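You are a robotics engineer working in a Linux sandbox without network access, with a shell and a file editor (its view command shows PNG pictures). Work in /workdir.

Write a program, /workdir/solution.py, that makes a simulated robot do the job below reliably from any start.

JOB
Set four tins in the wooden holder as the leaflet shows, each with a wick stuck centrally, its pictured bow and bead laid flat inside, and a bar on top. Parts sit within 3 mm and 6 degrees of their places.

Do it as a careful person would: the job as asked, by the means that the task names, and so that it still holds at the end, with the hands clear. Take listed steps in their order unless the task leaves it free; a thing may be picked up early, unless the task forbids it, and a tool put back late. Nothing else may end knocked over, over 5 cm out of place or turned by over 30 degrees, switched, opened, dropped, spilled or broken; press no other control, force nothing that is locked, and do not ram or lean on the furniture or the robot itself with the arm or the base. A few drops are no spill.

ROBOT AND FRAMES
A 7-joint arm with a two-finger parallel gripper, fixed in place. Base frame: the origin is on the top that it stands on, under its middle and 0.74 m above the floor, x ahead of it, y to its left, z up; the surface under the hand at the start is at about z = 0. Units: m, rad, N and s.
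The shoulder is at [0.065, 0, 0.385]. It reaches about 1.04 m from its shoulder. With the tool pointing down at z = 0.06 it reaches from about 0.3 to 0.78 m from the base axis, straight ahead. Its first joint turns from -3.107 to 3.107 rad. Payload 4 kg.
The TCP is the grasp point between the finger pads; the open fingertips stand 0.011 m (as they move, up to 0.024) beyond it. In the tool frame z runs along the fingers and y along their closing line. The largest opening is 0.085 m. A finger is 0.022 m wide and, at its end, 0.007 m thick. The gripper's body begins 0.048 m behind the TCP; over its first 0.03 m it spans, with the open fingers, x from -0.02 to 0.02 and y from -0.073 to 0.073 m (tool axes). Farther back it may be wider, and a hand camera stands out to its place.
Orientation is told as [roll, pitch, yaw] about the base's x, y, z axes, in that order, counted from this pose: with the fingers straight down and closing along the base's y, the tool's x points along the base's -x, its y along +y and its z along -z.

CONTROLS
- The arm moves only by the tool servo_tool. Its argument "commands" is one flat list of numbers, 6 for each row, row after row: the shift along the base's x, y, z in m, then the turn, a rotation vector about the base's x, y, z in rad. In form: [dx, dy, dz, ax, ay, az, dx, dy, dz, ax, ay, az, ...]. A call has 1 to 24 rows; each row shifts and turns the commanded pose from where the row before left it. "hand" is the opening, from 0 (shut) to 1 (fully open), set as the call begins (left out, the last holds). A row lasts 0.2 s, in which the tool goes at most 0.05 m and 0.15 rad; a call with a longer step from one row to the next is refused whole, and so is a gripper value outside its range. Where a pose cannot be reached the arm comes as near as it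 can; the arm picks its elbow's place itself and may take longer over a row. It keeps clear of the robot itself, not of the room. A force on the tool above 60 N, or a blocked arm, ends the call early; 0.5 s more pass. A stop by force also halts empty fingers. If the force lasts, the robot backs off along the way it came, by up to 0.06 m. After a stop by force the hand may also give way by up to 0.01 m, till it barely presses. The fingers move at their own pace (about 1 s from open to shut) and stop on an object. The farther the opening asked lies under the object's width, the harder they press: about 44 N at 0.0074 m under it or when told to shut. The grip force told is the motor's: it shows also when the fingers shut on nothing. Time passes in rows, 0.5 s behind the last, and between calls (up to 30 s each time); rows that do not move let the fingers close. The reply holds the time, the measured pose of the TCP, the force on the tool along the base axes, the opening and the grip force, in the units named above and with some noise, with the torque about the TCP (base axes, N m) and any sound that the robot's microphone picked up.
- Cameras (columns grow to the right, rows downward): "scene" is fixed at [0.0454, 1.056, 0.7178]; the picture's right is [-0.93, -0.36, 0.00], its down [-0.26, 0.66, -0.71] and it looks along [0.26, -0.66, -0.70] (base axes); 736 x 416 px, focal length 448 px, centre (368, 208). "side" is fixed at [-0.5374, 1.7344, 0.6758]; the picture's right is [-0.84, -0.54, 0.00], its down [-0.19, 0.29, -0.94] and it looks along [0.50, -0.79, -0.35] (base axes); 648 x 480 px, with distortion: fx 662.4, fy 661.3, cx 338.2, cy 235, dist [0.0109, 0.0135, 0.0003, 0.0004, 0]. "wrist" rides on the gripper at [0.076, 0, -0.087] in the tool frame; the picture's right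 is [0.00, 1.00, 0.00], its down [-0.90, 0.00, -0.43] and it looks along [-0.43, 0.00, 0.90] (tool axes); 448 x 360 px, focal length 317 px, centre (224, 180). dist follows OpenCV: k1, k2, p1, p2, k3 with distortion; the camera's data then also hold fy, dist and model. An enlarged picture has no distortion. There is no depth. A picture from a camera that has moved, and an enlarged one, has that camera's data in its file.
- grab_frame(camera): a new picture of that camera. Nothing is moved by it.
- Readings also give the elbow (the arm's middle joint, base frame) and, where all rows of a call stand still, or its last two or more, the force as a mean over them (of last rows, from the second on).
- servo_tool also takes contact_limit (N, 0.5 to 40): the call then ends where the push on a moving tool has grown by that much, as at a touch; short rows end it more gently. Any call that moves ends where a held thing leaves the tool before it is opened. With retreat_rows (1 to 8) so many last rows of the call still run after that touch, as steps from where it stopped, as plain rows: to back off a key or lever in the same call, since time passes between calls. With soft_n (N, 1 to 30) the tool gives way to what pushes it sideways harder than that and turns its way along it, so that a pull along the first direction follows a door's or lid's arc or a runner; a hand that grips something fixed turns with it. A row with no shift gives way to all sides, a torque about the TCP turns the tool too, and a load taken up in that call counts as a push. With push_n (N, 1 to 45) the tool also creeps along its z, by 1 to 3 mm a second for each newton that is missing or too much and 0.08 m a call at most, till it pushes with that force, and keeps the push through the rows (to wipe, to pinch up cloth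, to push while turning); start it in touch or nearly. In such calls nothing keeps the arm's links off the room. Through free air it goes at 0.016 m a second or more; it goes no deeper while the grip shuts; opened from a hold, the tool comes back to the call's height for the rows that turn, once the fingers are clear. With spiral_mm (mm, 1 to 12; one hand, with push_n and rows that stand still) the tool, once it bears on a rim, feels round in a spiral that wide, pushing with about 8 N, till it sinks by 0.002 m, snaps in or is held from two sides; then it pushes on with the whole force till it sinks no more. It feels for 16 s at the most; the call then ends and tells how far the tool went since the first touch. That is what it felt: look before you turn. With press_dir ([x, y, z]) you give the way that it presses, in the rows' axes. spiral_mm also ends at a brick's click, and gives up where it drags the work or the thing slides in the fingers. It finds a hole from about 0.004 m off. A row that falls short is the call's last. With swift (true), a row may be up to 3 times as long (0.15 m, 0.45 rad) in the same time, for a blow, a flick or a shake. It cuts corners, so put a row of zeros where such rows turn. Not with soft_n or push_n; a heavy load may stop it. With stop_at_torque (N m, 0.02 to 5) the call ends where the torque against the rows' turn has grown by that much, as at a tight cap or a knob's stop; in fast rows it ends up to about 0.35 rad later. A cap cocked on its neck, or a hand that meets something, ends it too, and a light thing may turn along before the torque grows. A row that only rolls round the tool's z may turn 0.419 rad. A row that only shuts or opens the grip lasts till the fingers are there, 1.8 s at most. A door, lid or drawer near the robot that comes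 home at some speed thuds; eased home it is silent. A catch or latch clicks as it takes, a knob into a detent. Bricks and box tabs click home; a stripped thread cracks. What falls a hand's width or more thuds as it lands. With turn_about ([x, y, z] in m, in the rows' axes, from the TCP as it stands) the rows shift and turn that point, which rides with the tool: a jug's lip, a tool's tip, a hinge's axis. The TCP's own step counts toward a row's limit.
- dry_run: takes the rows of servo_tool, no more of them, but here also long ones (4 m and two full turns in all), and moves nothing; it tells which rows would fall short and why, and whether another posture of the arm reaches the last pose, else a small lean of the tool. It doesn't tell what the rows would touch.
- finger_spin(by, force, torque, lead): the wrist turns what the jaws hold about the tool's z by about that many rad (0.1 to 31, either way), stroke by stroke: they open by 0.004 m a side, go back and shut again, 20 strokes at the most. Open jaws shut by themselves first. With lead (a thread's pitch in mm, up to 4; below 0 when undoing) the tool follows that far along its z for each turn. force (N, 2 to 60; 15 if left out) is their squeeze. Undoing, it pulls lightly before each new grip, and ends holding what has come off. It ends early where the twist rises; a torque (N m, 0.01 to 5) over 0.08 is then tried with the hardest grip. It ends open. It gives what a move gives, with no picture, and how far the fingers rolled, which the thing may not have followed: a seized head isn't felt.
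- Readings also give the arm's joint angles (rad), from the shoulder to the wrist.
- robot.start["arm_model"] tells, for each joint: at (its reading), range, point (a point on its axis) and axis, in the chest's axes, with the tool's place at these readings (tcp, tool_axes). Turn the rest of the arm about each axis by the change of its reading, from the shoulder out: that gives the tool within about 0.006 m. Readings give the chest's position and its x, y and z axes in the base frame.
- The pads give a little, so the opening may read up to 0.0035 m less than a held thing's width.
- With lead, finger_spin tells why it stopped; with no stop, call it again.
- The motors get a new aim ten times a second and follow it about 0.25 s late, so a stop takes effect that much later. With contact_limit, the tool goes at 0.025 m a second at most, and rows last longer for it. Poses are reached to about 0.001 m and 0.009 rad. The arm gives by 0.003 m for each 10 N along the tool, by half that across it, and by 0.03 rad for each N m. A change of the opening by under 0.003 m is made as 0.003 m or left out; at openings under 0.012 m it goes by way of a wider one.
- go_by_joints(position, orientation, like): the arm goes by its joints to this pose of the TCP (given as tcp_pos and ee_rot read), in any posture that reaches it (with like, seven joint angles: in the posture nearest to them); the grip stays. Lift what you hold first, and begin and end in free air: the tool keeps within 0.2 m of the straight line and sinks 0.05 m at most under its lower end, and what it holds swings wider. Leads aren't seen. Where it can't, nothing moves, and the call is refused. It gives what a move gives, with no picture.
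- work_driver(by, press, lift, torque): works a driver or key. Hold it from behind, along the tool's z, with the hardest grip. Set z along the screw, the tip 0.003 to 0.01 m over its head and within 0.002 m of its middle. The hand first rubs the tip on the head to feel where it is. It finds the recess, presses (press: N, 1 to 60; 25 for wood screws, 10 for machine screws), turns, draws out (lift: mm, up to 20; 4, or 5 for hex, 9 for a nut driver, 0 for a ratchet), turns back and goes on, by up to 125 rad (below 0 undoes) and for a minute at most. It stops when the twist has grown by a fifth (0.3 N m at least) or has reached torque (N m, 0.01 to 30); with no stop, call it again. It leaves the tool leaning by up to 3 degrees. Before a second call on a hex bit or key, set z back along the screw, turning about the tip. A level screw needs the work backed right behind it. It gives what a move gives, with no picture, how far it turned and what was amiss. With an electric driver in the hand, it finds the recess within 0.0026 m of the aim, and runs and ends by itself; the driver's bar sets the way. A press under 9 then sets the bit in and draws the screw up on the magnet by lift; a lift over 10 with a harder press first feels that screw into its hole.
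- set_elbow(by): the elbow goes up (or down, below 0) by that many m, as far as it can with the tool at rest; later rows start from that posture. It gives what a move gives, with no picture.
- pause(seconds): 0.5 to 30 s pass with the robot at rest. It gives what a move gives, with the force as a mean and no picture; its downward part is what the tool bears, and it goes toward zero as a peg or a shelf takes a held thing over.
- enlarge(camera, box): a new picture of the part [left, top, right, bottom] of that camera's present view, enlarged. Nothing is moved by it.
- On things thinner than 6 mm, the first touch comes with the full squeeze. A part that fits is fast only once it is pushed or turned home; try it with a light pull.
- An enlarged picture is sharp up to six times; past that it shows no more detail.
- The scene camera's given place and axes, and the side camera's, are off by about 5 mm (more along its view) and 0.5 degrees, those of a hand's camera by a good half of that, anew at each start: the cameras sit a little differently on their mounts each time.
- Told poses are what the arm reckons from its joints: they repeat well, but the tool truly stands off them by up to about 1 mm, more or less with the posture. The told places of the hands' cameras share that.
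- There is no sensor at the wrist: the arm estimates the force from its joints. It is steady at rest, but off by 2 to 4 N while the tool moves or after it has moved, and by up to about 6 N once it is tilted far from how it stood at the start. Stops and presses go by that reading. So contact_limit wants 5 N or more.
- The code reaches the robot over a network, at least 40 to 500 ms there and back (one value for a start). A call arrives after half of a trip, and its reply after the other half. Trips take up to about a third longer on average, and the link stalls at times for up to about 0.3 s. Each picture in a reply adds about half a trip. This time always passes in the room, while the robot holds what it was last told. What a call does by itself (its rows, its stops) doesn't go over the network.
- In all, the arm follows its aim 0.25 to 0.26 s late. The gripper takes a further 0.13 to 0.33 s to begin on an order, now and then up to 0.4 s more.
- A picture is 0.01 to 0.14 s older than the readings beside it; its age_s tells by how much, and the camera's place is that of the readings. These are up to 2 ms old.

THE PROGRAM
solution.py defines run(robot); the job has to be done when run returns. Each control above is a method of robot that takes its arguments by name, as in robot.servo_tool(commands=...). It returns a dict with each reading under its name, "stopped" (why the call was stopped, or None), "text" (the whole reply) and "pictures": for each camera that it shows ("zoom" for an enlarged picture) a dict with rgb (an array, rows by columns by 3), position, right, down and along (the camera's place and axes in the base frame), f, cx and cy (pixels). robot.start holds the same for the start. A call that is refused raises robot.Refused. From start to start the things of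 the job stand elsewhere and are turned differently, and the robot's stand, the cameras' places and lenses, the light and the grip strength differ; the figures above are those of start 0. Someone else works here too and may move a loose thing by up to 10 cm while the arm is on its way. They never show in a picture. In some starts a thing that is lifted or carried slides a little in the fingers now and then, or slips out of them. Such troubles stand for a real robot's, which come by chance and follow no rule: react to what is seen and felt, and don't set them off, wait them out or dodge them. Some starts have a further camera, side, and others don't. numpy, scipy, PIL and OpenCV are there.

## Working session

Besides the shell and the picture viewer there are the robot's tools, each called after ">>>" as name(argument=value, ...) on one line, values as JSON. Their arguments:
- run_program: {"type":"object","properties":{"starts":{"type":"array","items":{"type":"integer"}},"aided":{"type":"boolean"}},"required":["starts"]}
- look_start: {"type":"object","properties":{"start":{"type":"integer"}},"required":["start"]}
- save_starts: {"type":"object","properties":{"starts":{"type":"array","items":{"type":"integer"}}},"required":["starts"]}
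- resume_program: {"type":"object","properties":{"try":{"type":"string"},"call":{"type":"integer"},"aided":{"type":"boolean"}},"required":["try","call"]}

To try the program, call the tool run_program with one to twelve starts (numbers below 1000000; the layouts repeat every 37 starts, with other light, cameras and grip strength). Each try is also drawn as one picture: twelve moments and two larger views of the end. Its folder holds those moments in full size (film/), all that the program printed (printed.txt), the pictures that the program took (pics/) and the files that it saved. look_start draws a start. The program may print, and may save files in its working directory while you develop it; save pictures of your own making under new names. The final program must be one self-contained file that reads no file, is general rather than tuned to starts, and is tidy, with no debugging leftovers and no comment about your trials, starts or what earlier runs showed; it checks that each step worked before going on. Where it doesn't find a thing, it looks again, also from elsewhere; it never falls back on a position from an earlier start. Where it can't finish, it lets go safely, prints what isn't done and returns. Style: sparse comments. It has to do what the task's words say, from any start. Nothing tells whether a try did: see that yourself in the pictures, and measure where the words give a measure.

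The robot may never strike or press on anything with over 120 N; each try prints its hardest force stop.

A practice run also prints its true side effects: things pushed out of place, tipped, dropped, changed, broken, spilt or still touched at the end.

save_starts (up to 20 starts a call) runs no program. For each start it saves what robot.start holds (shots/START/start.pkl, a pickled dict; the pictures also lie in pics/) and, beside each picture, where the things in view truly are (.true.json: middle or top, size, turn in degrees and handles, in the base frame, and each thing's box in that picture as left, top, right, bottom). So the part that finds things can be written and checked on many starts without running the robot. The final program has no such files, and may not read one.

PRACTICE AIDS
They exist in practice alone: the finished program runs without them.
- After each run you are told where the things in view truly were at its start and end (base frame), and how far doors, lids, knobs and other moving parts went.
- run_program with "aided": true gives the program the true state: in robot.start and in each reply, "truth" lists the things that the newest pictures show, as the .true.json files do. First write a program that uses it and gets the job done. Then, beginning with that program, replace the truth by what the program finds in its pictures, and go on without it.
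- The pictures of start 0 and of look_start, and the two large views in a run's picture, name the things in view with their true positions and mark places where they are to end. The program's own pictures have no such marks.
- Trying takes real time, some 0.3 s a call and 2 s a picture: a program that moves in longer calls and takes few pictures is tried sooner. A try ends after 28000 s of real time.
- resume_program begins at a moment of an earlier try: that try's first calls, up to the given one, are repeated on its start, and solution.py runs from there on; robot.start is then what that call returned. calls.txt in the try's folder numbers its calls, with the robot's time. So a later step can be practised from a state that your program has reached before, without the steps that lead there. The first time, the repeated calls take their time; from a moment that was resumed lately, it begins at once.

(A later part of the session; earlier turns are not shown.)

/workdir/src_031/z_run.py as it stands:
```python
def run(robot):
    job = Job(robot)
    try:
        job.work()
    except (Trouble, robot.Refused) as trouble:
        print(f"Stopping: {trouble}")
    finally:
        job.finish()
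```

```bash
cd /workdir && cat src/f_grips.py src/z_run.py; cat exp/dev.py; cat build.sh res.sh
```

```text
# ---------------------------------------------------------------- ways to take a part

KNOT_X = 0.0013


@dataclass
class Grip:
    pose: Pose
    wide: float  # the opening on the way in and out
    width: float  # the opening on the part
    squeeze: float  # the opening asked
    cost: float
    direct: bool = False  # whether the part can go to its place in this grip
    rights: bool = False  # whether the part is to be turned upright, or rolled over, in this grip

    @property
    def hover(self):
        return self.pose.backed(0.065)


def pad_on(point, axes, gap, across=0.0, back=0.0):
    """The pose that brings a spot between the pads, `back` from their tips, to a point."""
    return Pose(point - axes @ np.array([across, 0, tip_reach(gap) - back]), axes)


def pitched(side, degrees):
    """Tool axes leaning about the closing line; above 0 the hand leans away from its camera."""
    return tool_axes(side, np.radians(degrees), side + np.pi)


def low_corner(degrees):
    return -PAD_HALF * np.clip(degrees / 25, -1, 1)


def tips_at(pose, gaps, z):
    return pose.moved((z - min(lowest(pose, finger_boxes(gap)) for gap in gaps)) * UP)


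def carried(pose, part, foot, yaw):
    """The pose that keeps the hand's hold on a part when that is at another place."""
    spin = turn((yaw - part.yaw) * UP)
    return Pose(foot + spin @ (pose.p - part.foot), spin @ pose.axes)


def all_round(count=24):
    return np.arange(count) * 2 * np.pi / count


def rolling_way(part):
    """Where the top of a bow or a bar goes when that is rolled about its length."""
    return part.yaw + np.pi / 2 * (part.kind == "bar")


def righting(part):
    """The turn that stands a wick up or levels a bar, or that rolls a bow or a bar on to its next side."""
    if part.leaning:
        return Rotation.align_vectors([UP], [part.axis])[0].as_matrix()
    return turn(np.radians(83) * np.cross(UP, unit(rolling_way(part))))


def rolling_grips(part, point, wide, width):
    """Grips by the two ends, with the hand leaning against the way of the roll."""
    for lean in (47, -36):
        axes = pitched(rolling_way(part) + np.pi * (lean < 0), lean)
        pose = pad_on(point, axes, width, low_corner(lean) * (part.kind == "bow"))
        yield Grip(tips_at(pose, (wide, width), part.foot[2] + 0.0007), wide, width, width - 0.004, -1.5, rights=True)


def tin_grips(tin, world):
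    for side, lean in itertools.product(all_round(), (0, 10, -10, 20, -20, 30, -30, 38, 45)):
        pose = pad_on(tin.foot + (TIN_H - 0.0005) * UP, pitched(side, lean), 0.057, back=0.0115)
        for wide in (0.072, 0.066):
            yield Grip(pose, wide, 0.0572, 0.054, abs(lean) / 30 + (wide < 0.07) * 0.5, direct=abs(lean) <= 30)


def wick_grips(wick, world):
    if not wick.lying:
        for side, lean in itertools.product(all_round(), (0, 10, -10, 20, -20, 30, -30)):
            pose = pad_on(wick.foot + 0.042 * wick.axis, pitched(side, lean), 0.0023, back=0.01)
            yield Grip(pose, 0.018, 0.0023, 0.0, abs(lean) / 30, direct=lean == 0 and not wick.leaning)
        return
    for flip in (0, 1):
        side, sign = wick.yaw + flip * np.pi, 2 * flip - 1
        if wick.foot[2] < TAB_R + 0.0015 and world.floor(wick.foot + WICK_H * wick.axis) == 0 and wick.axis[2] < -0.08:
            for lean in (44, 40):
                pose = pad_on(wick.foot + 0.034 * wick.axis, pitched(side, sign * lean), 0.0023, low_corner(sign * lean))
                yield Grip(tips_at(pose, [0.0023], 0.0), 0.016, 0.0023, 0.0, (44 - lean) / 10 - 1, rights=True)
        for spot, lean, wide in itertools.product((0.02, 0.025, 0.03, 0.036, 0.044), (0, 15, -15, 30, -30), (0.014, 0.009)):
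            point = wick.foot + spot * wick.axis
            pose = pad_on(point, pitched(side, lean), 0.0023, low_corner(lean))
            yield Grip(tips_at(pose, [0.0023], max(world.floor(point), point[2] - 0.003)), wide, 0.0023, 0.0,
                       1.5 + abs(lean) / 30 + abs(spot - 0.025) * 30 + (wide < 0.01) * 0.4)


def bow_grips(bow, world):
    """The pads take the tips of the loops with their very edge, so that they fit into the tin."""
    if not bow.flat:
        yield from rolling_grips(bow, bow.frame.out([KNOT_X, 0]), 0.032, 0.0229)
    for flip, lean in itertools.product((0, 1), (0, 8, -8, 16, -16, 24, -24)):
        side = bow.yaw + flip * np.pi
        edge = (1 - 2 * flip) if lean == 0 else -np.sign(lean)
        outward = edge * (1 - 2 * flip)
        corner = bow.frame.out([KNOT_X + outward * (0.0007 if lean == 0 else 0.003), 0], bow.foot[2] + 0.002)
        yield Grip(pad_on(corner, pitched(side, lean), 0.0229, edge * PAD_HALF), 0.032, 0.0229, 0.019,
                   abs(lean) / 30, direct=bow.flat and lean == 0)


def bead_grips(bead, world):
    """The pads take the bead with a corner, and so high that it hardly falls when they open above the bow.

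    In a tin they straddle the wick, and a slight lean keeps them off the bow.
    """
    tin, width = world.tin_at(bead.foot), 0.0136
    if tin:
        for aside, flip in itertools.product((0, 0.15, -0.15, 0.3, -0.3), (0, 1)):
            inward = heading(tin.foot - bead.foot) + aside
            corner = bead.middle - 0.0003 * UP - 0.0022 * unit(inward)
            pose = pad_on(corner, pitched(inward + flip * np.pi, 4 - 8 * flip), width, (2 * flip - 1) * PAD_HALF)
            yield Grip(pose, 0.0172, width, 0.011, 2 * abs(aside) + 0.3 * flip)
        return
    for side, (lean, edge) in itertools.product(all_round(), ((0, -1), (0, 1), (16, -1), (-16, 1), (26, -1), (-26, 1))):
        beyond, below = (0.003, 0.0025) if lean else (0.0025, 0.0)
        corner = bead.middle - below * UP + edge * beyond * unit(side)
        yield Grip(pad_on(corner, pitched(side, lean), width, edge * PAD_HALF), 0.022, width, 0.011,
                   abs(lean) / 30 + 0.3 * (edge > 0), direct=not lean)


def bar_grips(bar, world):
    if bar.leaning:
        spin = righting(bar).T
        for grip in bar_grips(replace(bar, axis=UP), world):
            if not grip.rights and grip.width < 0.02:
                yield replace(grip, pose=Pose(bar.foot + spin @ (grip.pose.p - bar.foot), spin @ grip.pose.axes), rights=True)
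        return
    if not bar.flat:
        yield from rolling_grips(bar, bar.foot, FULL_GAP, 0.076)
    thick = 0.014 if bar.flat else 0.0125
    for flip, lean, roll in itertools.product((0, np.pi), (0, 10, -10, 20, -20, 30, -30, 38, 44), (0, 12, -12)):
        for side, shifts, wide, width in ((bar.yaw + flip, (0, 0.015, -0.015, 0.028, -0.028), 0.026, thick),
                                          (bar.yaw + flip + np.pi / 2, (0, 0.005, -0.005), FULL_GAP, 0.076)):
            if roll and width > 0.02 or world.tin_at(bar.foot) and (lean or roll):
                continue
            axes = pitched(side, lean) @ turn([np.radians(roll), 0, 0])
            for shift in shifts:
                across = low_corner(lean) * (1 if width < 0.02 else 0.7)
                pose = pad_on(bar.foot + 0.004 * UP + shift * unit(side), axes, width, across)
                plain = not (lean or roll)
                yield Grip(tips_at(pose, (wide, width), bar.foot[2] + (0.004 if plain else 0.0015)), wide, width,
                           width - 0.003, abs(lean) / 30 + abs(roll) / 8 + abs(shift) * 20 + 0.5 * (width > 0.02),
                           direct=bar.flat and abs(lean) <= 10 and not roll and not shift and width < 0.02)


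GRIPS = {"tin": tin_grips, "wick": wick_grips, "bow": bow_grips, "bead": bead_grips, "bar": bar_grips}


def strain(pose):
    """How near a pose takes the arm to its stops, or to rolling its forearm over."""
    _, below, beside = wrist_bend(pose)
    return (0.5 * (pose.twist / 2.75) ** 4 + 0.3 * ramp(np.hypot(*pose.wrist[:2]), 0.28, 0.25)
            + 0.8 * ramp(abs(beside) - 0.7 * max(below, 0), 0.03, 0.25))


def risk(room):
    return 1.5 * ramp(room, 0.007, 0.0) + (4 - 1000 * room if room < 0 else 0)


def run(robot):
    job = Job(robot)
    try:
        job.get_bearings()
        job.work()
    except (Trouble, robot.Refused) as trouble:
        print(f"Stopping: {trouble}")
    finally:
        job.finish()
import time, pickle
np.set_printoptions(suppress=True, linewidth=200, precision=2)
class PK(pickle.Pickler):
    def persistent_id(self,o):
        if isinstance(o,type) and globals().get(o.__name__) is o: return o.__name__
class UP_(pickle.Unpickler):
    def persistent_load(self,name): return globals()[name]
import builtins
class Proxy:
    def __init__(s,r): s.r,s.n,s.truth=r,0,None
    def __getattr__(s,k):
        f=getattr(s.r,k)
        if k in('start','Refused'): return f
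        def g(**kw):
            s.n+=1; rep=f(**kw)
            if k not in('enlarge','grab_frame','dry_run'):
                c=np.reshape(kw.get('commands',[0]*6),(-1,6))
                builtins.print(s.n,f"{rep['clock']:.0f}s",k[:5],len(c),np.round(c.sum(0)*1000,1),'->',np.round(np.array(rep['tcp_pos'])*1000,1),np.round(np.array(rep['ee_rot'])*1000),'q',np.round(rep['joint angles'],2),'F',np.round(rep['wrist_force']),rep['finger_gap'],(rep['stopped'] or '')[:60],file=TRACE,flush=True)
            if rep.get('truth') and k in('enlarge','grab_frame'): s.truth=rep['truth']
            return rep
        return g
def run(robot):
    global TRACE; TRACE=open('trace.txt','w')
    robot=Proxy(robot)
    if 'STATES' in globals():
        globals()['STATE']=STATES[min(STATES,key=lambda t:abs(t-robot.r.start['clock']))]
        robot.start=dict(robot.r.start,pictures={'wrist':dict(rgb=np.zeros((360,448,3)),f=316.9,cx=224.,cy=180.)})
    job = Job(robot); t0=time.time(); LOG=open('log.txt','w'); VIEWS=[]
    def log(*a): print(f'{job.arm.reply["clock"]:.0f}s', *a, file=LOG, flush=True)
    def loc(p):
        h=job.world.holder
        return f'{p.kind} {np.append(h.into(p.foot),p.foot[2])*1000} yaw {np.degrees(wrap(p.yaw-h.yaw)):.1f}'+(f' ax {p.axis}' if p.kind=='wick' else '')+f' sc {p.score:.2f}'
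    def hook(obj,name,after):
        f=getattr(obj,name)
        def g(*a,**k):
            r=f(*a,**k); after(r,*a,**k); return r
        setattr(obj,name,g)
    hook(job,'take_stock',lambda r,v:(log('STOCK',round(time.time()-t0),*['\n    '+loc(p) for p in job.world.parts if not p.placed]),pickle.dump(([(x.rgb.clip(0,255).astype(np.uint8),x.told,x.f,x.centre,x.gap) for x in v],job.mount,job.holder.origin,job.holder.yaw),open(f'survey{job.surveys}.pkl','wb'))))
    hook(job,'apply',lambda r,m,h,v:log('mount',m*1000,h.origin*1000,np.degrees(h.yaw)))
    hook(job,'plan',lambda r,ps,k:log('PLAN',k,loc(r[0]),'cost',round(r[1].cost,2),'direct',r[1].direct,'rights',r[1].rights,'lean',np.degrees(r[1].pose.tilt).round(),'twist',round(r[1].pose.twist,2),'w',r[1].wide))
    n=[0]
    def true(p):
        T=robot.truth; T=T.get('things',[]) if isinstance(T,dict) else T or []
        T=[t for t in T if p.kind==t['name'].split()[-1]]
        if not T: return ''
        t=min(T,key=lambda t:apart(t['centre'],p.middle)); h=job.world.holder
        if apart(t['centre'],p.middle)>0.03: return ''
        return f"TRUE {np.append(h.into(np.array(t['centre'])),t['centre'][2])*1000} yaw {np.degrees(wrap(np.radians(t['yaw']+90)-h.yaw)):.0f} tilt {t['tilt']}"
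    def seen(r,p,**k): log('  look #%d'%n[0],loc(r),'d',np.round(job.world.holder.into(r.foot)-job.world.holder.into(p.foot),5)*1000,round(np.degrees(wrap(r.yaw-p.yaw)),1),true(r))
    step=job.step; job.true=true
    def dumped(kind,k):
        PK(open(f'state_{kind}{k}_{robot.n}.pkl','wb')).dump({a:getattr(job,a) for a in('mount','world','done','holder','ghosts','surveys','play')}); step(kind,k)
    job.step=dumped
    hook(job,'look_at',seen)
    def keep(r,*a): VIEWS.append((r.rgb.astype(np.uint8),r.told,r.f,r.centre,r.gap)); n[0]=len(VIEWS)-1
    hook(job,'close_up',keep)
    hook(job,'feel',lambda r,by:log('  feel',by*1000,r,'z',round(job.arm.pose.p[2]*1000,1),'F',job.arm.force))
    hook(job,'take',lambda r,*a:log('  took gap',job.arm.gap,job.arm.reply['grip_force'],'q',np.round(job.arm.reply['joint angles'],1)))
    hook(job,'lifts_tin',lambda r,k:log('  lifts',r))
    hook(job.arm,'glide',lambda r,g,w:log('  glide left',round((g.p-job.arm.pose.p)@w*1000,2)))
    def insp(r,k):
        f=Frame(job.world.pocket(k),job.holder.yaw)
        log('INSPECT #%d'%n[0],k,*[f"| {p.kind} {f.into(p.foot)*1000} {np.degrees(job.twist_off(p)):.1f} m{job.misfit(p,k):.2f} s{p.score:.2f}"+(' t'+true(p).split()[-1] if true(p) else '') for p in job.contents(k)])
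    hook(job,'inspect',insp)
    hook(job.arm,'unwind',lambda r:log('  UNFLIP',job.arm.reply['joint angles']))
    hook(job,'roll',lambda r,b,by:log('  W roll',r,by*1000,true(b)[-9:]))
    hook(job,'stand_up',lambda r,b:log('  W stood',b.flat,true(b)[-9:]))
    hook(job,'withdraw',lambda r,k,*a:log('  W withdraw',k,a))
    hook(job,'examine',lambda r,p:log('  W examined',loc(p),'flat',p.flat,p.axis,true(p)))
    hook(job,'centre',lambda r,k:log('  W centred',k))
    hook(job,'park',lambda r:log('  parked'))
    hook(job.arm,'note',lambda r,rep:r and log('  STOP',r[:150],'gap',rep['finger_gap']))
    hook(job.arm,'can_follow',lambda r,p:r or log('  dry run says no'))
    globals()['print']=lambda *a,**k:(builtins.print(*a,**k), k.get('file') or builtins.print('!!',*a,file=LOG,flush=True))
    try:
        if 'STATE' in globals():
            import io,zlib,base64
            job.__dict__.update(UP_(io.BytesIO(zlib.decompress(base64.b64decode(STATE)))).load())
            job.world.wall=getattr(job.world,"wall",0.408); job.arm.level=job.mount[6]; job.arm.note(job.arm.reply); job.arm.rest(1)
            experiment(job,log)
        else: job.get_bearings(); job.work()
    except (Trouble, robot.Refused) as trouble:
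        print(f"Stopping: {trouble}")
    finally:
        job.finish()
        job.holder and pickle.dump((VIEWS,job.mount,job.holder.origin,job.holder.yaw),open('views.pkl','wb'))
        print('real',round(time.time()-t0))
#!/bin/bash
cat src/[a-y]_*.py ${1:-src/z_run.py} > solution.py
#!/bin/bash
# res.sh RUN "STARTS" KINDk EXPFILE
./build.sh exp/dev.py; cat $4 >> solution.py; echo 'STATES={}' >> solution.py
for s in $2; do f=$(ls runs/$1_start$s/state_$3_*.pkl | sort -t_ -k4 -n | head -1); n=${f##*_}; n=${n%.pkl}; echo $f
python - >> solution.py <<P
import zlib,base64,re
t=[l for l in open('runs/$1_start$s/trace.txt') if int(l.split()[0])<=$n][-1].split()[1][:-1]
print('STATES[%s]='%t,base64.b64encode(zlib.compress(open('$f','rb').read())))
P
done; ls -la solution.py
```

```bash
cd /workdir && sed -n 1,330p src/d_find.py
```

```text
# ---------------------------------------------------------------- finding the parts

@dataclass(eq=False)
class Part:
    kind: str
    foot: np.ndarray  # the middle of its underside
    yaw: float = 0.0  # along a bar; from a bow's tails to its knot
    axis: np.ndarray = field(default_factory=UP.copy)  # from a wick's tab to its tip
    tone: np.ndarray = None
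    score: float = 0.0
    placed: bool = False
    flat: bool = True  # whether a bow, a bead or a bar is known to be right side up

    @property
    def frame(self):
        return Frame(self.foot, self.yaw)

    @property
    def middle(self):
        return self.foot + self.axis * {"tin": TIN_H, "wick": WICK_H, "bar": BAR_H, "bow": BOW_H, "bead": 2 * BEAD_MID}[self.kind] / 2

    @property
    def lying(self):
        return self.axis[2] < 0.7

    @property
    def leaning(self):
        return self.axis[2] < np.cos(0.06)


class Palette:
    """The tones of the bench, the wood, the labels' paper and their inks, in this light."""

    def __init__(self, views, holder):
        grid = Grid(holder, 0.28, 0.001)
        tones, count = mosaic(views, grid, HOLDER_TOP, lambda view: view.tone)

        def middle(mask):
            return np.median(tones[mask & (count > 0)], axis=0)

        self.bench = middle(abs(grid.local).max(-1) > 0.11)
        self.wood = middle(holder_pattern(grid.local) > 0)
        inks = [[ndimage.binary_erosion(mask) for mask in label_ink(grid.local - label)] for label in LABELS]
        self.inks = {"bead": [middle(disc) for disc, _ in inks], "bow": [middle(symbol) for _, symbol in inks]}
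        paper = tones[np.any([np.all(abs(grid.local - label) < LABEL_HALF, -1) for label in LABELS], 0)]
        self.paper = np.median(paper[paper[:, 0] > np.percentile(paper[:, 0], 70)], axis=0)

    @staticmethod
    def off(view, tone):
        return np.hypot(view.tone[..., 1] - tone[1], view.tone[..., 2] - tone[2])

    def bare(self, view):
        return ramp(self.off(view, self.bench), 0.1, 0.06)

    def wooden(self, view):
        return ramp(self.off(view, self.wood), 0.24, 0.14)

    def grey(self, view):
        return ramp(self.off(view, self.paper), 0.2, 0.15) * (1 - self.bare(view))

    def creamy(self, view):
        return ramp(self.off(view, self.paper + [0, -0.01, -0.1]), 0.3, 0.15)

    def gaudy(self, view):
        plain = np.minimum.reduce([self.off(view, tone) for tone in (self.bench, self.wood, self.paper)])
        dark = np.median(view.tone[::4, ::4, 0]) - view.tone[..., 0]
        return np.maximum(ramp(plain, 0.17, 0.3), ramp(dark, 0.5, 0.8))


def mean_under(image, mask):
    kernel = np.float32(mask)
    return cv2.filter2D(image, -1, kernel / kernel.sum(), borderType=cv2.BORDER_REPLICATE)


def summits(scores, least, spacing):
    """(row, column) of the local maxima above `least`, the best first."""
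    rows, cols = np.nonzero((scores > least) & (scores == ndimage.maximum_filter(scores, 5)))
    found = []
    for k in np.argsort(-scores[rows, cols])[:3000]:
        if all(np.hypot(rows[k] - r, cols[k] - c) > spacing for r, c in found):
            found.append((rows[k], cols[k]))
    return found


def best_turn(step, half, yaws, score):
    """For each cell the best of score(local) over the yaws, and that yaw."""
    patch = Grid(Frame(np.zeros(3)), half, step).points(0)
    best, angle = None, 0.0
    for yaw in yaws:
        scores = score(Frame(np.zeros(3), yaw).into(patch))
        best = scores if best is None else np.maximum(best, scores)
        angle = np.where(scores >= best, yaw, angle)
    return best, angle


def inside(local, half):
    return np.all(abs(local) <= half, -1)


def spot_tins(views, area, palette):
    grid = Grid(*area, 0.002)
    grey, count = mosaic(views, grid, 0.022, palette.grey)
    grey[count == 0] = 1
    radius = np.linalg.norm(Grid(grid.frame, 0.04, grid.step).local, axis=-1)
    scores = mean_under(grey, radius < 0.025) - mean_under(grey, (radius > 0.032) & (radius < 0.038))
    return [Part("tin", grid.place(col, row), score=scores[row, col]) for row, col in summits(scores, 0.5, 20)]


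def spot_bars(views, area, palette, holder):
    grid = Grid(*area, 0.0015)
    wood, _ = mosaic(views, grid, 0.009, palette.wooden)
    local = holder.into(grid.points(0))
    wood[np.all((local > HOLDER_LOW - 0.001) & (local < HOLDER_HIGH + 0.001), -1)] = 0
    scores, yaws = best_turn(grid.step, 0.047, np.radians(np.arange(0, 180, 5)), lambda local: (
        mean_under(wood, inside(local, BAR_HALF))
        - mean_under(wood, inside(local, BAR_HALF + 0.007) & ~inside(local, BAR_HALF + 0.002))))
    return [Part("bar", grid.place(col, row), grid.frame.yaw + yaws[row, col], flat=False)
            for row, col in summits(scores, 0.58, 12)]


def spot_trinkets(views, area, palette, holder):
    """Bows and beads, told apart by their shape."""
    grid = Grid(*area, 0.0008)
    gaudy, _ = mosaic(views, grid, 0.009, palette.gaudy)
    tones, _ = mosaic(views, grid, 0.009, lambda view: view.tone)
    blobs, _ = ndimage.label(cv2.morphologyEx(np.uint8(gaudy > 0.5), cv2.MORPH_OPEN, np.ones((3, 3))))
    found = []
    for k, box in enumerate(ndimage.find_objects(blobs), 1):
        mask = ndimage.binary_fill_holes(blobs[box] == k)
        if not 110e-6 < mask.sum() * grid.step ** 2 < 340e-6:
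            continue
        cells = np.argwhere(mask)[:, ::-1] + [box[1].start, box[0].start]
        sizes, ways = np.linalg.eigh(np.cov(cells.T * grid.step))
        short, long = np.sqrt(sizes)
        foot = grid.place(*cells.mean(0))
        if any(inside(holder.into(foot) - label, LABEL_HALF) for label in LABELS) or short < 0.0023 or long > 0.008:
            continue
        tone = np.median(tones[box][ndimage.binary_erosion(mask)], axis=0)
        found.append(Part("bow" if long > 1.3 * short else "bead", foot, grid.frame.yaw + heading(ways[:, 0]), tone=tone))
    return found


def ridge(middle, left, right):
    """How much the middle stands out from both its sides, from 0 to 1."""
    weights = np.float32([1, 4, 4])
    strength = np.maximum(((middle - left) * (middle - right)) @ weights, 0)
    return strength / (strength + 0.06 ** 2)


def spot_standing_wicks(views, area, palette):
    """An upright line runs toward the point below the camera in every picture."""
    grid = Grid(*area, 0.001)
    total, count = 0.0, 0.0
    for view in views:
        pixels = np.float32(np.indices(view.free.shape)[::-1]).transpose(1, 2, 0)
        away = pixels - view.project(at_height(view.position, 0.0))
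        side = away[..., ::-1] * [1, -1] / (np.linalg.norm(away, axis=-1, keepdims=True) + 1e-6)
        side = np.float32(side * 0.0025 * view.scale(view.ray_to(view.centre, 0.03)))
        sides = (cv2.remap(view.tone, np.float32(pixels + s * side), None, cv2.INTER_LINEAR,
                           borderMode=cv2.BORDER_REPLICATE) for s in (1, -1))
        lines = cv2.dilate(ridge(view.tone, *sides) * palette.creamy(view), np.ones((3, 3)))
        heights = np.linspace(0.017, 0.052, 6)
        seen = (view.warp(grid, heights[0], view.free) > 0.99) & (view.warp(grid, heights[-1], view.free) > 0.99)
        total = total + seen * np.mean([view.warp(grid, z, lines) for z in heights], axis=0) ** 2
        count = count + seen
    scores = np.float32(total / (count + 0.5))
    return [Part("wick", grid.place(col, row), score=scores[row, col]) for row, col in summits(scores, 0.2, 5)]


def spot_lying_wicks(views, area, palette):
    """Thin, level lines of about a wick's length; either end may be the tab."""
    found = []
    for view in views:
        grid = Grid(Frame(view.ray_to(view.centre, 0.0)), 0.16, 0.0008)
        tone = view.warp(grid, 0.006, view.tone)
        gate = ndimage.binary_erosion(view.warp(grid, 0.006, view.free) > 0.99, iterations=5)
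        gate = gate * view.warp(grid, 0.006, palette.creamy(view))
        patch = Grid(grid.frame, 0.04, grid.step).points(0)
        best, angle = np.zeros(grid.shape, np.float32), np.zeros(grid.shape)
        for yaw in np.radians(np.arange(0, 180, 6)):
            side = unit(yaw + np.pi / 2)[:2] * 0.0024 / grid.step
            lines = ridge(tone, *(cv2.warpAffine(tone, np.c_[np.eye(2), s * side], grid.shape) for s in (1, -1))) * gate
            along, across = np.moveaxis(Frame(grid.frame.origin, yaw).into(patch), -1, 0)
            scores = (mean_under(lines, (abs(across) < 0.0005) & (abs(along) < 0.021))
                      - 1.5 * mean_under(lines, (abs(across) < 0.0005) & (abs(abs(along) - 0.036) < 0.004)))
            angle = np.where(scores > best, yaw, angle)
            best = np.maximum(best, scores)
        for row, col in summits(best, 0.4, 15):
            middle, axis = grid.place(col, row, 0.006), unit(angle[row, col])
            if abs(area[0].into(middle)).max() < area[1]:
                found.append(Part("wick", middle - axis * WICK_H / 2, axis=axis, score=best[row, col]))
    return found


def square_to(axis):
    """Two unit vectors at right angles to an axis."""
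    first = np.cross(axis, UP if abs(axis[2]) < 0.7 else unit(0))
    return np.array([first, np.cross(axis, first)]) / np.linalg.norm(first)


def circle(axis, radius, n):
    return ring(radius, 0, n)[:, :2] @ square_to(axis)


def tab_ring(foot, axis, n):
    return foot + 0.0008 * axis + circle(axis, TAB_R, n)


def loop(points):
    """A closed curve as points and tangents."""
    return points, np.roll(points, -1, 0) - np.roll(points, 1, 0)


LINE, EDGE, HUE = None, (1, 6, 6), (0.05, 6, 6)


def trace(view, points, tangents, mark, reach):
    """Looks across an outline for a thin LINE, an EDGE or a change of HUE; gives pixels, normals and weights."""
    pixels = view.project(points)
    along = view.project(points + 1e-4 * tangents / np.linalg.norm(tangents, axis=1, keepdims=True)) - pixels
    scale, step = view.scale(points.mean(0)), 0.0002
    length = np.linalg.norm(along, axis=1)
    normals = along[:, ::-1] * [1, -1] / (length[:, None] + 1e-9)
    pad, n = 13, int(round(reach / step))
    offsets = np.arange(-n - pad, n + pad + 1) * step
    probes = np.float32(np.clip(pixels[:, None] + normals[:, None] * (offsets * scale)[:, None], -9, 9e3))
    tone = cv2.remap(view.tone, probes, None, cv2.INTER_LINEAR)
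    usable = cv2.remap(view.free, probes, None, cv2.INTER_LINEAR).min(1) > 0.99
    if mark is LINE:
        middle, side = ndimage.uniform_filter1d(tone, 9, axis=1), ndimage.uniform_filter1d(tone, 3, axis=1)
        strength = ((middle - np.roll(side, 11, 1)) * (middle - np.roll(side, -11, 1))) @ [1, 4, 4]
        usable &= length > 0.17e-4 * scale
    else:
        width = max(2, int(round(1 / scale / step)))
        strength = ((np.roll(tone, width, 1) - np.roll(tone, -width, 1)) ** 2 * mark).sum(-1)
    strength, offsets = np.sqrt(np.maximum(strength, 0))[:, pad - 1:1 - pad], offsets[pad - 1:1 - pad]
    tops = (strength[:, 1:-1] >= strength[:, :-2]) & (strength[:, 1:-1] >= strength[:, 2:])
    k = 1 + np.argmax(tops * strength[:, 1:-1] * (1 - 0.6 * (offsets[1:-1] / reach) ** 2), axis=1)
    rows = np.arange(len(k))
    a, top, b = (strength[rows, k + d] for d in (-1, 0, 1))
    found = offsets[k] + step * np.clip(0.5 * (b - a) / np.maximum(2 * top - a - b, 1e-9), -1, 1)
    weights = tops[rows, k - 1] * ramp(top, 0.04, 0.14)
    return pixels + normals * (found * scale)[:, None], normals / scale, np.where(usable, weights, np.nan)


def fit_outline(views, model, start, spread, reaches):
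    """Fits model(x, view), a list of (points, tangents, mark), to the pictures.

    Gives x and, for each item of the list, the share of it that the pictures bear out.
    """
    x = start = np.array(start, float)
    if not views:
        return x, [0.0, 0.0]
    for reach in reaches:
        traces = [[trace(view, *curve, reach) for curve in model(x, view)] for view in views]
        weights = np.nan_to_num(np.concatenate([t[2] for row in traces for t in row]))

        def misses(y):
            return np.concatenate([((view.project(curve[0]) - t[0]) * t[1]).sum(1)
                                   for view, row in zip(views, traces) for curve, t in zip(model(y, view), row)])

        miss = misses(x)
        slopes = np.column_stack([(misses(x + 0.01 * d) - miss) * 100 for d in np.diag(spread)])
        step = np.zeros(len(x))
        for _ in range(8):
            trust = weights / (1 + ((miss + slopes @ step) / max(0.0003, reach / 3)) ** 2) ** 2 / 0.0008 ** 2
            step = -np.linalg.solve((slopes.T * trust) @ slopes + np.eye(len(x)),
                                    (slopes.T * trust) @ miss + (x - start) / spread)
        x = x + step * spread
    shares = []
    for curves in zip(*[[trace(view, *curve, 0.0008)[2] for curve in model(x, view)] for view in views]):
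        weights = np.concatenate(curves)
        shares.append(np.nansum(weights) / max(np.isfinite(weights).sum(), 0.4 * len(curves[0])))
    return x, shares


def showing(views, point):
    """The views that show a place, the steepest first."""
    views = [view for view in views if view.sees(point + ring(0.006, 0, 4)).all()]
    return sorted(views, key=lambda view: apart(view.position, point))


def tipped(axis, by):
    """The axis tipped by two small angles."""
    axis = axis + np.asarray(by) @ square_to(axis)
    return axis / np.linalg.norm(axis)


def stem_line(foot, axis, spots):
    return foot + np.outer(spots, axis), np.tile(axis, (len(spots), 1)), LINE


def fit_wick(views, wick, reaches=(0.003, 0.0015, 0.001), lift=0.003, sway=0.03, held=False):
    """The wick as the pictures show it, scored by its tab and, unless the fingers hide that, its stem."""
    def model(x, view):
        axis = tipped(wick.axis, x[3:])
        tab = (*loop(tab_ring(x[:3], axis, 32)), EDGE)
        return [tab] if held else [tab, stem_line(x[:3], axis, np.linspace(0.01, WICK_H - 0.003, 16))]

    x, shares = fit_outline(views, model, [*wick.foot, 0, 0], np.array([0.005, 0.005, lift, sway, sway]), reaches)
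    axis = tipped(wick.axis, x[3:])
    return replace(wick, foot=x[:3], axis=axis, yaw=heading(axis) if wick.lying else wick.yaw, score=np.prod(shares))


def fit_tip(view, wick):
    """An upright wick from above. Its tip is the surest mark; the tab helps where the side of the stem shows."""
    marks = [(*loop(ring(STEM_R, WICK_H - 0.0004, 16)), HUE), (*loop(ring(TAB_R, 0.0008, 40)), EDGE)]
    for used in (marks[:1], marks):
        def model(x, view):
            return [(at_height(x, wick.foot[2]) + points, tangents, mark) for points, tangents, mark in used]

        fits = [fit_outline([view], model, wick.foot[:2] + by[:2], np.array([0.002, 0.002]), (0.0012, 0.0008, 0.0005))
                for by in [np.zeros(3), *ring(0.0015, 0, 6)]]
        x, shares = max(fits, key=lambda fit: np.mean(fit[1]) - 30 * apart(fit[0], wick.foot))
        if shares[0] > 0.99:
            break
    return replace(wick, foot=at_height(x, wick.foot[2]), score=ramp(shares[0], 0.4, 1))


def fit_lying_wick(views, wick):
    """Fits the stem, then looks along its line for the tab and the tip."""
    x, shares = fit_outline(views, lambda x, view: [stem_line(x[:3], tipped(wick.axis, x[3:]), np.linspace(-0.016, 0.016, 14))],
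                            [*wick.middle, 0, 0], np.array([0.005, 0.005, 0.003, 0.1, 0.1]), (0.004, 0.002, 0.001))
    middle, axis = x[:3], tipped(wick.axis, x[3:])
    if shares[0] < 0.6 or not 0 < middle[2] < 0.025:
        return replace(wick, score=0.0)
    spots = np.arange(-55, 56) * 0.001
    across = np.cross(axis, UP)

    def borne_out(points, tangents, mark):
```

```bash
cd /workdir && sed -n 330,580p src/d_find.py; cat vv.py; cat ed.py; cat cl tr last lg
```

```text
    def borne_out(points, tangents, mark):
        points = (middle + points + spots[:, None, None] * axis).reshape(-1, 3)
        weights = np.array([trace(view, points, np.tile(tangents, (len(spots), 1)), mark, 0.0008)[2] for view in views])
        weights = weights.reshape(len(views), len(spots), -1)
        return np.nansum(weights, (0, 2)) / np.maximum(np.isfinite(weights).sum((0, 2)), 1)

    stem = borne_out(np.zeros((1, 3)), axis[None], LINE)
    tab = borne_out(*loop(tab_ring(np.zeros(3), axis, 16)), EDGE)
    beside = borne_out(np.outer([-0.013, -0.011, 0.011, 0.013], across), np.tile(across, (4, 1)), EDGE)
    options = []
    for way in (1, -1):
        for k in range(11, 44):
            line_from_tab, at = stem[::way][k:], k if way > 0 else -1 - k
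            score = (line_from_tab[10:51].mean() * tab[at] * (1 - 0.6 * beside[at])
                     * (1 - 0.8 * line_from_tab[57:65].mean()) * (1 - 0.8 * stem[::way][k - 11:k - 4].mean()))
            options.append((score, spots[at], way))
    score, spot, way = max(options)
    found = fit_wick(views, replace(wick, foot=middle + spot * axis, axis=way * axis), (0.0015, 0.001), 0.002, 0.05)
    return replace(found, score=score)


def fit_rim(views, tin, reaches=(0.005, 0.0025, 0.001)):
    rim, along = loop(ring(TIN_R, TIN_H - 0.0005, 60))
    x, shares = fit_outline(views, lambda x, view: [(at_height(x, tin.foot[2]) + rim, along, HUE)],
                            tin.foot[:2], np.array([0.01, 0.01]), reaches)
    return replace(tin, foot=at_height(x, tin.foot[2]), score=shares[0])


def fit_tin(views, tin):
    """Finds a tin by its rim. The rim's gleam pulls that fit aside, so the edge of the floor refines it."""
    tin = fit_rim(views, tin)
    edge, along = loop(ring(FLOOR_R, TIN_FLOOR, 72))

    def shown(view):
        eye = view.position - tin.foot - edge
        return np.linalg.norm((edge + eye * (TIN_H - TIN_FLOOR) / eye[:, 2:])[:, :2], axis=1) < TIN_R - 0.0028

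    x, _ = fit_outline([view for view in views if view.scale(tin.foot) > 2500 and shown(view).sum() > 20],
                       lambda x, view: [(at_height(x, tin.foot[2]) + edge[shown(view)], along[shown(view)], EDGE)],
                       tin.foot[:2], np.array([0.0012, 0.0012]), (0.0016, 0.0012, 0.0008))
    return replace(tin, foot=at_height(x, tin.foot[2]))


def fit_bar(views, bar):
    """Fits the edges of a bar's top and its hole."""
    def model(x, view):
        frame, top = Frame(x, x[2]), bar.foot[2] + BAR_H - 0.0008
        sides = frame.out(list(itertools.product(np.linspace(-0.034, 0.034, 16), (-BAR_HALF[1], BAR_HALF[1]))), top)
        ends = frame.out(list(itertools.product((-BAR_HALF[0], BAR_HALF[0]), (-0.004, 0, 0.004))), top)
        return [(sides, np.tile(unit(x[2]), (len(sides), 1)), EDGE), (*loop(frame.out([0, 0], top) + ring(0.0032, 0, 20)), EDGE),
                (ends, np.tile(unit(x[2] + np.pi / 2), (len(ends), 1)), EDGE)]

    x, shares = fit_outline(views, model, [*bar.foot[:2], bar.yaw], np.array([0.01, 0.01, 0.2]), (0.0035, 0.002, 0.001))
    return replace(bar, foot=at_height(x, bar.foot[2]), yaw=x[2], score=min(shares[:2]))


def bar_edges():
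    """Points on a bar's edges, from its middle, each with its tangent, its two faces and whether it marks the face."""
    (a, b), c, x, y, z = BAR_HALF, BAR_H / 2, *np.eye(3)
    rows = []
    for s, t in itertools.product((1, -1), repeat=2):
        for spot in np.linspace(0.003, 0.035, 8):
            under = c if spot > 0.031 else c - 0.003
            rows += [((s * spot, t * b, c - 0.0005), x, t * y, z, 0), ((s * spot, t * b, -under), x, t * y, -z, spot > 0.031)]
        rows += [((s * a, side, t * c), y, s * x, t * z, 0) for side in (-0.003, 0.003)]
        rows += [((s * a, t * b, height), z, s * x, t * y, 0) for height in (-0.003, 0.002)]
        rows += [((s * 0.0315, t * side, -c), y, -z, -z, 1) for side in (0.0015, 0.004)]
    for radius, height, face in ((0.0032, c, z), (0.0055, 0.003 - c, -z)):
        rows += [(point, tangent, face, face, 1) for point, tangent in zip(*loop(ring(radius, height, 16)))]
    return [np.array(column) for column in zip(*rows)]


def fit_loose_bar(views, bar):
    """Fits a bar that may lie on any side, and may lean on something."""
    points, tangents, *faces, marks = bar_edges()
    fits = []
    for quarter, aside in itertools.product(range(4), (0, 0.0035, -0.0035)):
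        def spin(x):
            return Rotation.from_euler("xyz", [quarter * np.pi / 2, x[4], x[3]]).as_matrix().T

        def model(x, view):
            sight = normal(view.position - bar.middle) @ spin(start).T
            shown = np.maximum(faces[0] @ sight, faces[1] @ sight) > 0.5
            return [(x[:3] + points[k] @ spin(x), tangents[k] @ spin(x), EDGE) for k in (shown & (marks == 0), shown & (marks == 1))]

        start = [*(bar.middle + aside * unit(bar.yaw + np.pi / 2)), bar.yaw, np.arcsin(bar.axis @ unit(bar.yaw))]
        x, shares = fit_outline(views, model, start, np.array([0.01, 0.01, 0.003, 0.2, 0.1]), (0.004, 0.0025, 0.0015, 0.001))
        fits.append((shares[0] * (1 + shares[1]) / 2, quarter, x, spin(x)[0]))
    score, quarter, x, along = max(fits, key=lambda fit: fit[0])
    axis = normal(UP - along[2] * along)
    bar = replace(bar, foot=x[:3] - axis * BAR_H / 2, yaw=x[3], axis=axis, score=np.sqrt(score))
    return replace(bar, flat=quarter == 0 and not bar.leaning)


# Ellipsoids: middle (x, y, z), half-lengths, and turn about z. A bow's x runs from its tails to its knot.
BOW_LOBES = np.array([[0.0012, 0, 0.004, 0.0029, 0.0024, 0.004, 0]] + [
    [x, side * y, z, a, b, c, side * twist] for side in (1, -1) for x, y, z, a, b, c, twist in (
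        (0.0, 0.0064, 0.0037, 0.003, 0.0049, 0.0036, 0.23),
        (0.003, 0.0061, 0.0037, 0.0031, 0.0052, 0.0036, -0.42),
        (-0.0036, 0.0037, 0.0024, 0.0016, 0.0038, 0.0018, 0.85))])
BEAD_LOBES = np.array([[0, 0, BEAD_MID, BEAD_R - 0.0002, BEAD_R - 0.0002, BEAD_R - 0.0003, 0]])


def cover(lobes, place, eye, rays):
    """How far each ray lies inside the shape, from 0 to 1."""
    frame, depth = Frame(place, place[3]), -np.ones(len(rays))
    for lobe in lobes:
        squash = turn(-UP * (frame.yaw + lobe[6])) / lobe[3:6, None]
        start, ways = squash @ (eye - frame.out(lobe[:2], place[2] + lobe[2])), rays @ squash.T
        miss = np.sqrt(np.maximum(start @ start - (ways @ start) ** 2 / (ways ** 2).sum(1), 0))
        depth = np.maximum(depth, (1 - miss) * lobe[3:6].mean())
    return 0.5 + 0.5 * np.tanh(depth / 0.0004)


def contour(lobes, part, view, hidden):
    """Points and tangents, from the part's foot, of its outline as a view shows it."""
    place, points, tangents = np.append(part.foot, part.yaw), [], []
    for k, lobe in enumerate(lobes):
        stretch, middle = turn(UP * (part.yaw + lobe[6])) * lobe[3:6], part.frame.out(lobe[:2], part.foot[2] + lobe[2])
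        eye = np.linalg.solve(stretch, view.position - middle)
        rim, along = loop(middle + circle(eye / np.linalg.norm(eye), 1.0, 24 if len(lobes) > 1 else 60) @ stretch.T)
        shown = cover(np.delete(lobes, k, 0), place, view.position, rim - view.position) < 0.1
        shown &= view.sample(rim, hidden) < 0.01
        points.append(rim[shown] - part.foot)
        tangents.append(along[shown])
    return np.vstack(points), np.vstack(tangents)


def coloured_like(part, tone, seen, palette):
    """How well each tone matches a bow's or a bead's, from 0 to 1; a black one stands out only by being dark."""
    vivid = np.linalg.norm((part.tone - palette.paper)[1:])
    alike = ramp(np.linalg.norm((tone - part.tone)[..., 1:], axis=-1) / max(vivid, 0.5), 0.55, 0.35)
    if vivid < 0.3:
        darkest, usual = np.percentile(tone[seen][:, 0], [3, 70])
        alike = alike * ramp((tone[..., 0] - darkest) / max(usual - darkest, 0.5), 0.55, 0.35) * (darkest < usual - 0.5)
    return np.maximum(alike, ndimage.binary_fill_holes(alike > 0.5) & (alike <= 0.5))


def spot_near(view, place, radius, part, palette):
    """A bow or a bead, moved to the largest patch of its colour round a place."""
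    grid = Grid(Frame(place), radius + 0.002, 0.0005)
    points = grid.points(part.middle[2])
    within = (np.linalg.norm(grid.local, axis=-1) < radius) & view.sees(points)
    if not within.any():
        return part
    alike = coloured_like(part, view.sample(points, view.tone), within, palette) * within
    blobs, count = ndimage.label(ndimage.binary_opening(alike > 0.5, np.ones((5, 5))))
    if not count:
        return part
    cells = np.argwhere(blobs == 1 + np.bincount(blobs.ravel())[1:].argmax())[:, ::-1]
    yaw = heading(np.linalg.eigh(np.cov(cells.T))[1][:, 0])
    return replace(part, foot=grid.place(*cells.mean(0), part.foot[2]), yaw=yaw)


class Silhouette:
    """Where pictures show the colour of a bow or a bead; wicks may stand before it."""

    def __init__(self, views, part, palette, wicks):
        self.z, self.sights, self.hidden, alike = part.foot[2], [], {}, [[]]
        points = Grid(Frame(part.foot), 0.018, 0.0005).points(part.middle[2])
        for view in views:
            self.hidden[view] = hidden = np.zeros(view.free.shape, bool)
            for wick in wicks:
                if apart(wick.foot, view.position) < apart(part.foot, view.position) or wick.lying:
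                    hidden |= view.outline(np.vstack([wick.foot + s * wick.axis + ring(0.002, 0, 8) for s in (0.004, WICK_H)]))
            seen = view.sees(points) & (view.sample(points, hidden) < 0.01)
            if seen.sum() >= 300:
                self.sights.append((view.position, (points - view.position)[seen]))
                alike.append(coloured_like(part, view.sample(points, view.tone), seen, palette)[seen])
        self.coloured = np.concatenate(alike)

    def shape(self, lobes, x):
        return np.concatenate([cover(lobes, np.array([x[0], x[1], self.z, x[2]]), *sight) for sight in self.sights])

    def fit(self, lobes, starts):
        return min((least_squares(lambda x: self.shape(lobes, x) - self.coloured, start, x_scale=[0.001, 0.001, 0.1], max_nfev=25)
                    for start in starts), key=lambda fit: fit.cost)


def lies_face_up(views, bow, palette, wicks):
    """On its back a bow holds its tails higher."""
    silhouette, raised = Silhouette(views, bow, palette, wicks), BOW_LOBES.copy()
    raised[[3, 6], 2] += 0.003
    up, down = (silhouette.fit(lobes, [[*bow.foot[:2], bow.yaw]]).cost for lobes in (BOW_LOBES, raised))
    return down > 1.05 * up


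def fit_trinket(views, part, palette, wicks=()):
    """Fits a bow or a bead, by its colour and, in close-ups, its outline."""
    lobes, silhouette = BOW_LOBES if part.kind == "bow" else BEAD_LOBES, Silhouette(views, part, palette, wicks)
    coloured, hidden, shape = silhouette.coloured, silhouette.hidden, partial(silhouette.shape, lobes)
    if not coloured.any():
        return replace(part, score=0.0)

    def by_outline(start):
        curves = {view: contour(lobes, replace(part, foot=at_height(start, part.foot[2]), yaw=start[2]), view, hidden[view])
                  for view in views}

        def model(x, view):
            spin = turn((x[2] - start[2]) * UP).T
            return [(at_height(x, part.foot[2]) + curves[view][0] @ spin, curves[view][1] @ spin, EDGE)]

        x, shares = fit_outline([view for view in views if len(curves[view][0]) > 8], model, start,
                                np.array([0.003, 0.003, 0.15 if part.kind == "bow" else 1e-4]), (0.0015, 0.001, 0.0007))
        return shares[0] * (shape(x) @ coloured) / max(shape(x).sum(), 1), x

    starts = [np.array([*part.foot[:2], part.yaw + a]) for a in ((0, np.pi) if part.kind == "bow" else (0,))]
    x = silhouette.fit(lobes, starts).x
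    if views[0].scale(part.foot) > 4000:
        score, x = max(by_outline(starts[0]), by_outline(x), key=lambda fit: fit[0])
    else:
        score = np.minimum(shape(x), coloured).sum() / np.maximum(shape(x), coloured).sum()
    return replace(part, foot=at_height(x, part.foot[2]), yaw=wrap(x[2]) if part.kind == "bow" else part.yaw, score=score)


def sees_through(view, bead):
    """Whether the grey floor shows through a bead's hole; a gleam is grey as well, but brighter."""
    grid = Grid(Frame(bead.foot), 0.005, 0.00025)
    rgb, radius = view.sample(grid.points(bead.middle[2])) + 10, np.linalg.norm(grid.local, axis=-1)
    body, middle = np.median(rgb[radius > 0.002], axis=0), rgb[radius < 0.0008]
    strong, weak = body.argmax(), body.argmin()
    dull = np.log(middle[:, strong] / middle[:, weak]) < 0.35 * np.log(body[strong] / body[weak])
    return (dull & (middle[:, strong] < 1.6 * body[strong])).sum() >= 3



def fit_bore(sights):
    """The direction of a bead's hole, from (view, middle) pairs; straight down if it stands on its head.

    The hole's wall shows through the glass as two straight edges, less so from the underside, whose mouth is sharp.
    """
    tilts = lattice((-1.6, -1.6, 0), (1.6, 1.6, 0), 0.04)
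    spins = Rotation.from_rotvec(tilts[np.linalg.norm(tilts, axis=1) < np.pi / 2]).as_matrix()
    axes, wall, mouth = spins[:, None, :, 2], 0.0, 0.0
    rim, round_rim = (curve @ spins.transpose(0, 2, 1) for curve in loop(ring(BORE_R + 0.0001, BEAD_MID - 0.0002, 20)))
    for view, middle in sights:
        scale, sight = view.scale(middle), normal(middle - view.position)
        tone = cv2.GaussianBlur(view.tone, (0, 0), 0.00012 * scale)
        slopes = (np.gradient(tone, axis=1) + 1j * np.gradient(tone, axis=0)) * 0.001 * scale
        grain = (slopes ** 2).sum(-1) / ((abs(slopes) ** 2).sum(-1) + 0.05 ** 2)

        def edginess(points, tangents):
            along = tangents @ view.axes[:2].T @ [1, 1j]
            seen = view.sample(middle + points, np.dstack([grain.real, grain.imag])) @ [1, 1j]
            return -(seen * (along ** 2 / (abs(along) + 1e-9)).conj()).real.mean(1)

        for side in (BORE_R, -BORE_R):
            wall = wall + edginess(side * normal(np.cross(axes, sight)) + np.linspace(-0.0052, 0.0052, 27)[:, None] * axes, axes)
        mouth = mouth + edginess(rim, normal(round_rim)) * (axes[:, 0] @ sight < -0.5)
    k = np.argmax(wall + mouth + 0.2 * (axes[:, 0, 2] > 0.998))
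    return -UP if axes[k, 0, 2] > 0.98 and wall[k] < 0.3 * mouth[k] else axes[k, 0]
from lib import *
from tools import *
def views(run):
    V,mount,o,yaw=pickle.load(open(run+'/views.pkl','rb'))
    return Lazy(V,mount),Frame(o,yaw)
class Lazy:
    def __init__(s,V,m): s.V,s.m=V,m
    def __len__(s): return len(s.V)
    def __getitem__(s,k): return mk(s.V[k],s.m)
def mk(v,mount):
    rgb,told,f,c,gap=v
    return View(dict(rgb=rgb,position=told[0],right=told[1][0],down=told[1][1],along=told[1][2],f=f,cx=c[0]+.5,cy=c[1]+.5),gap).mounted(mount)
def survey(run,n=1):
    V,mount,o,yaw=pickle.load(open(f'{run}/survey{n}.pkl','rb'))
    return [mk(v,mount) for v in V],Frame(o,yaw)
def bgr(v,mask=False):
    im=v.rgb.clip(0,255).astype(np.uint8)[:,:,::-1].copy()
    if mask:
        cs,_=cv2.findContours(np.uint8(v.free<.5),cv2.RETR_LIST,cv2.CHAIN_APPROX_NONE); cv2.drawContours(im,cs,-1,(0,0,255),1)
    return im
def dots(im,v,pts,col=(0,255,0)):
    for p in v.project(pts): cv2.circle(im,tuple(int(round(x*8)) for x in p),8,col,-1,cv2.LINE_AA,3)
    return im
import re
np.set_printoptions(suppress=True,precision=2,linewidth=200)
def looks(run):
    V,h=views(run); L={}
    for l in open(run+'/log.txt'):
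        m=re.search(r'look #(\d+) (\w+) \[(.*?)\] yaw (\S+)(?: ax \[(.*?)\])?',l)
        if m:
            x=np.array(m[3].split(),float)/1000
            L[int(m[1])]=Part(m[2],h.out(x[:2],x[2]),h.yaw+np.radians(float(m[4])),np.array(m[5].split(),float) if m[5] else UP)
    return V,h,L
def show(run,ks,cols=3,scale=1.0,marks=True):
    V,h,L=looks(run); ims=[]
    for k in ks:
        im=bgr(V[k],marks)
        if k in L and marks: dots(im,V[k],body_points(L[k]))
        cv2.putText(im,str(k),(3,14),0,.5,(0,255,255)); ims.append(im)
    montage(ims,cols,scale=scale)
def crop(v,p,half,out=330):
    c=v.project(p); r=half*v.scale(p); s=out/2/r
    M=np.array([[s,0,out/2-s*c[0]],[0,s,out/2-s*c[1]]])
    im=cv2.warpAffine(bgr(v),M,(out,out),flags=cv2.INTER_CUBIC)
    def mark(P,col=(0,255,0)):
        for q in v.project(P)*s+M[:,2]: cv2.circle(im,tuple(int(x) for x in q),1,col,-1)
        return im
    return im,mark
def sub(f,a,b,n=1):
    p=f'/workdir/src/{f}.py'; s=open(p).read()
    assert s.count(a)>=1, ('missing',f,a[:70])
    assert n!=1 or s.count(a)==1, ('dup',f,a[:70])
    open(p,'w').write(s.replace(a,b))
def fn(f,name,new):
    """replace def/class block by name"""
    import re
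    p=f'/workdir/src/{f}.py'; L=open(p).read().split('\n')
    idx=[i for i,l in enumerate(L) if re.match(r'\s*(def|class) '+name+r'\b',l)]
    assert len(idx)==1,(name,idx)
    i=idx[0]; ind=len(L[i])-len(L[i].lstrip()); j=i+1
    while j<len(L) and (not L[j].strip() or len(L[j])-len(L[j].lstrip())>ind): j+=1
    while not L[j-1].strip(): j-=1
    if not new.strip():
        while j<len(L) and not L[j].strip(): j+=1
        L[i:j]=[]
    else: L[i:j]=new.strip('\n').split('\n')
    open(p,'w').write('\n'.join(L))
#!/bin/bash
# cl RUN START FROM TO [width]
F='s/ 0.0 m/ m/g; s/ s[01]\.[0-9]*//g; s/INSPECT/I/; s/: the arm was stopped: stopped//; s/; the commanded.*//; s/ direct True rights False//; s/ rights False//; s/ q \[.*//; s/ lean \[ *-*0\. *-*0\. *-*0\.\]//'
awk -v a=$3 -v b=$4 '/^[0-9]+s/{t=$1+0} t>=a && t<=b' runs/$1_start$2/log.txt | grep -vE "^[0-9]+s +(${SKIP:-glide|feel|look #|STOP|took})" | tr -s ' ' | sed "$F" | cut -c1-${5:-200}
#!/bin/bash
cat runs/$1_start$2/trace.txt | tr -s ' ' | sed 's/servo //; s/\[ /[/g; s/\. / /g; s/\.\]/]/g; s/ \]/]/g' | awk -v m=${5:-0} "\$1>=$3 && \$1<=$4 && (\$3>=m || \$3!~/^[0-9]/)" | cut -c1-190
#!/bin/bash
r=$(ls -d runs/*_start* | tail -1); echo $r; grep -E "${1:- W |INSP|!!}" $r/log.txt | tr -s ' ' | sed 's/ 0.0 m/ m/g; s/ s[01]\.[0-9]*//g; s/ q .*//; s/INSPECT/I/; s/ t0//g' | cut -c1-${2:-230}
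#!/bin/bash
grep -v '^    ' runs/$1_start$2/log.txt | sed "s,STOP stopped in row.*as much as was asked.*gap,touch gap,; s,direct ,D,; s,rights ,R," | grep -v ' touch gap' | tr -s " " | cut -c1-${3:-210}
```

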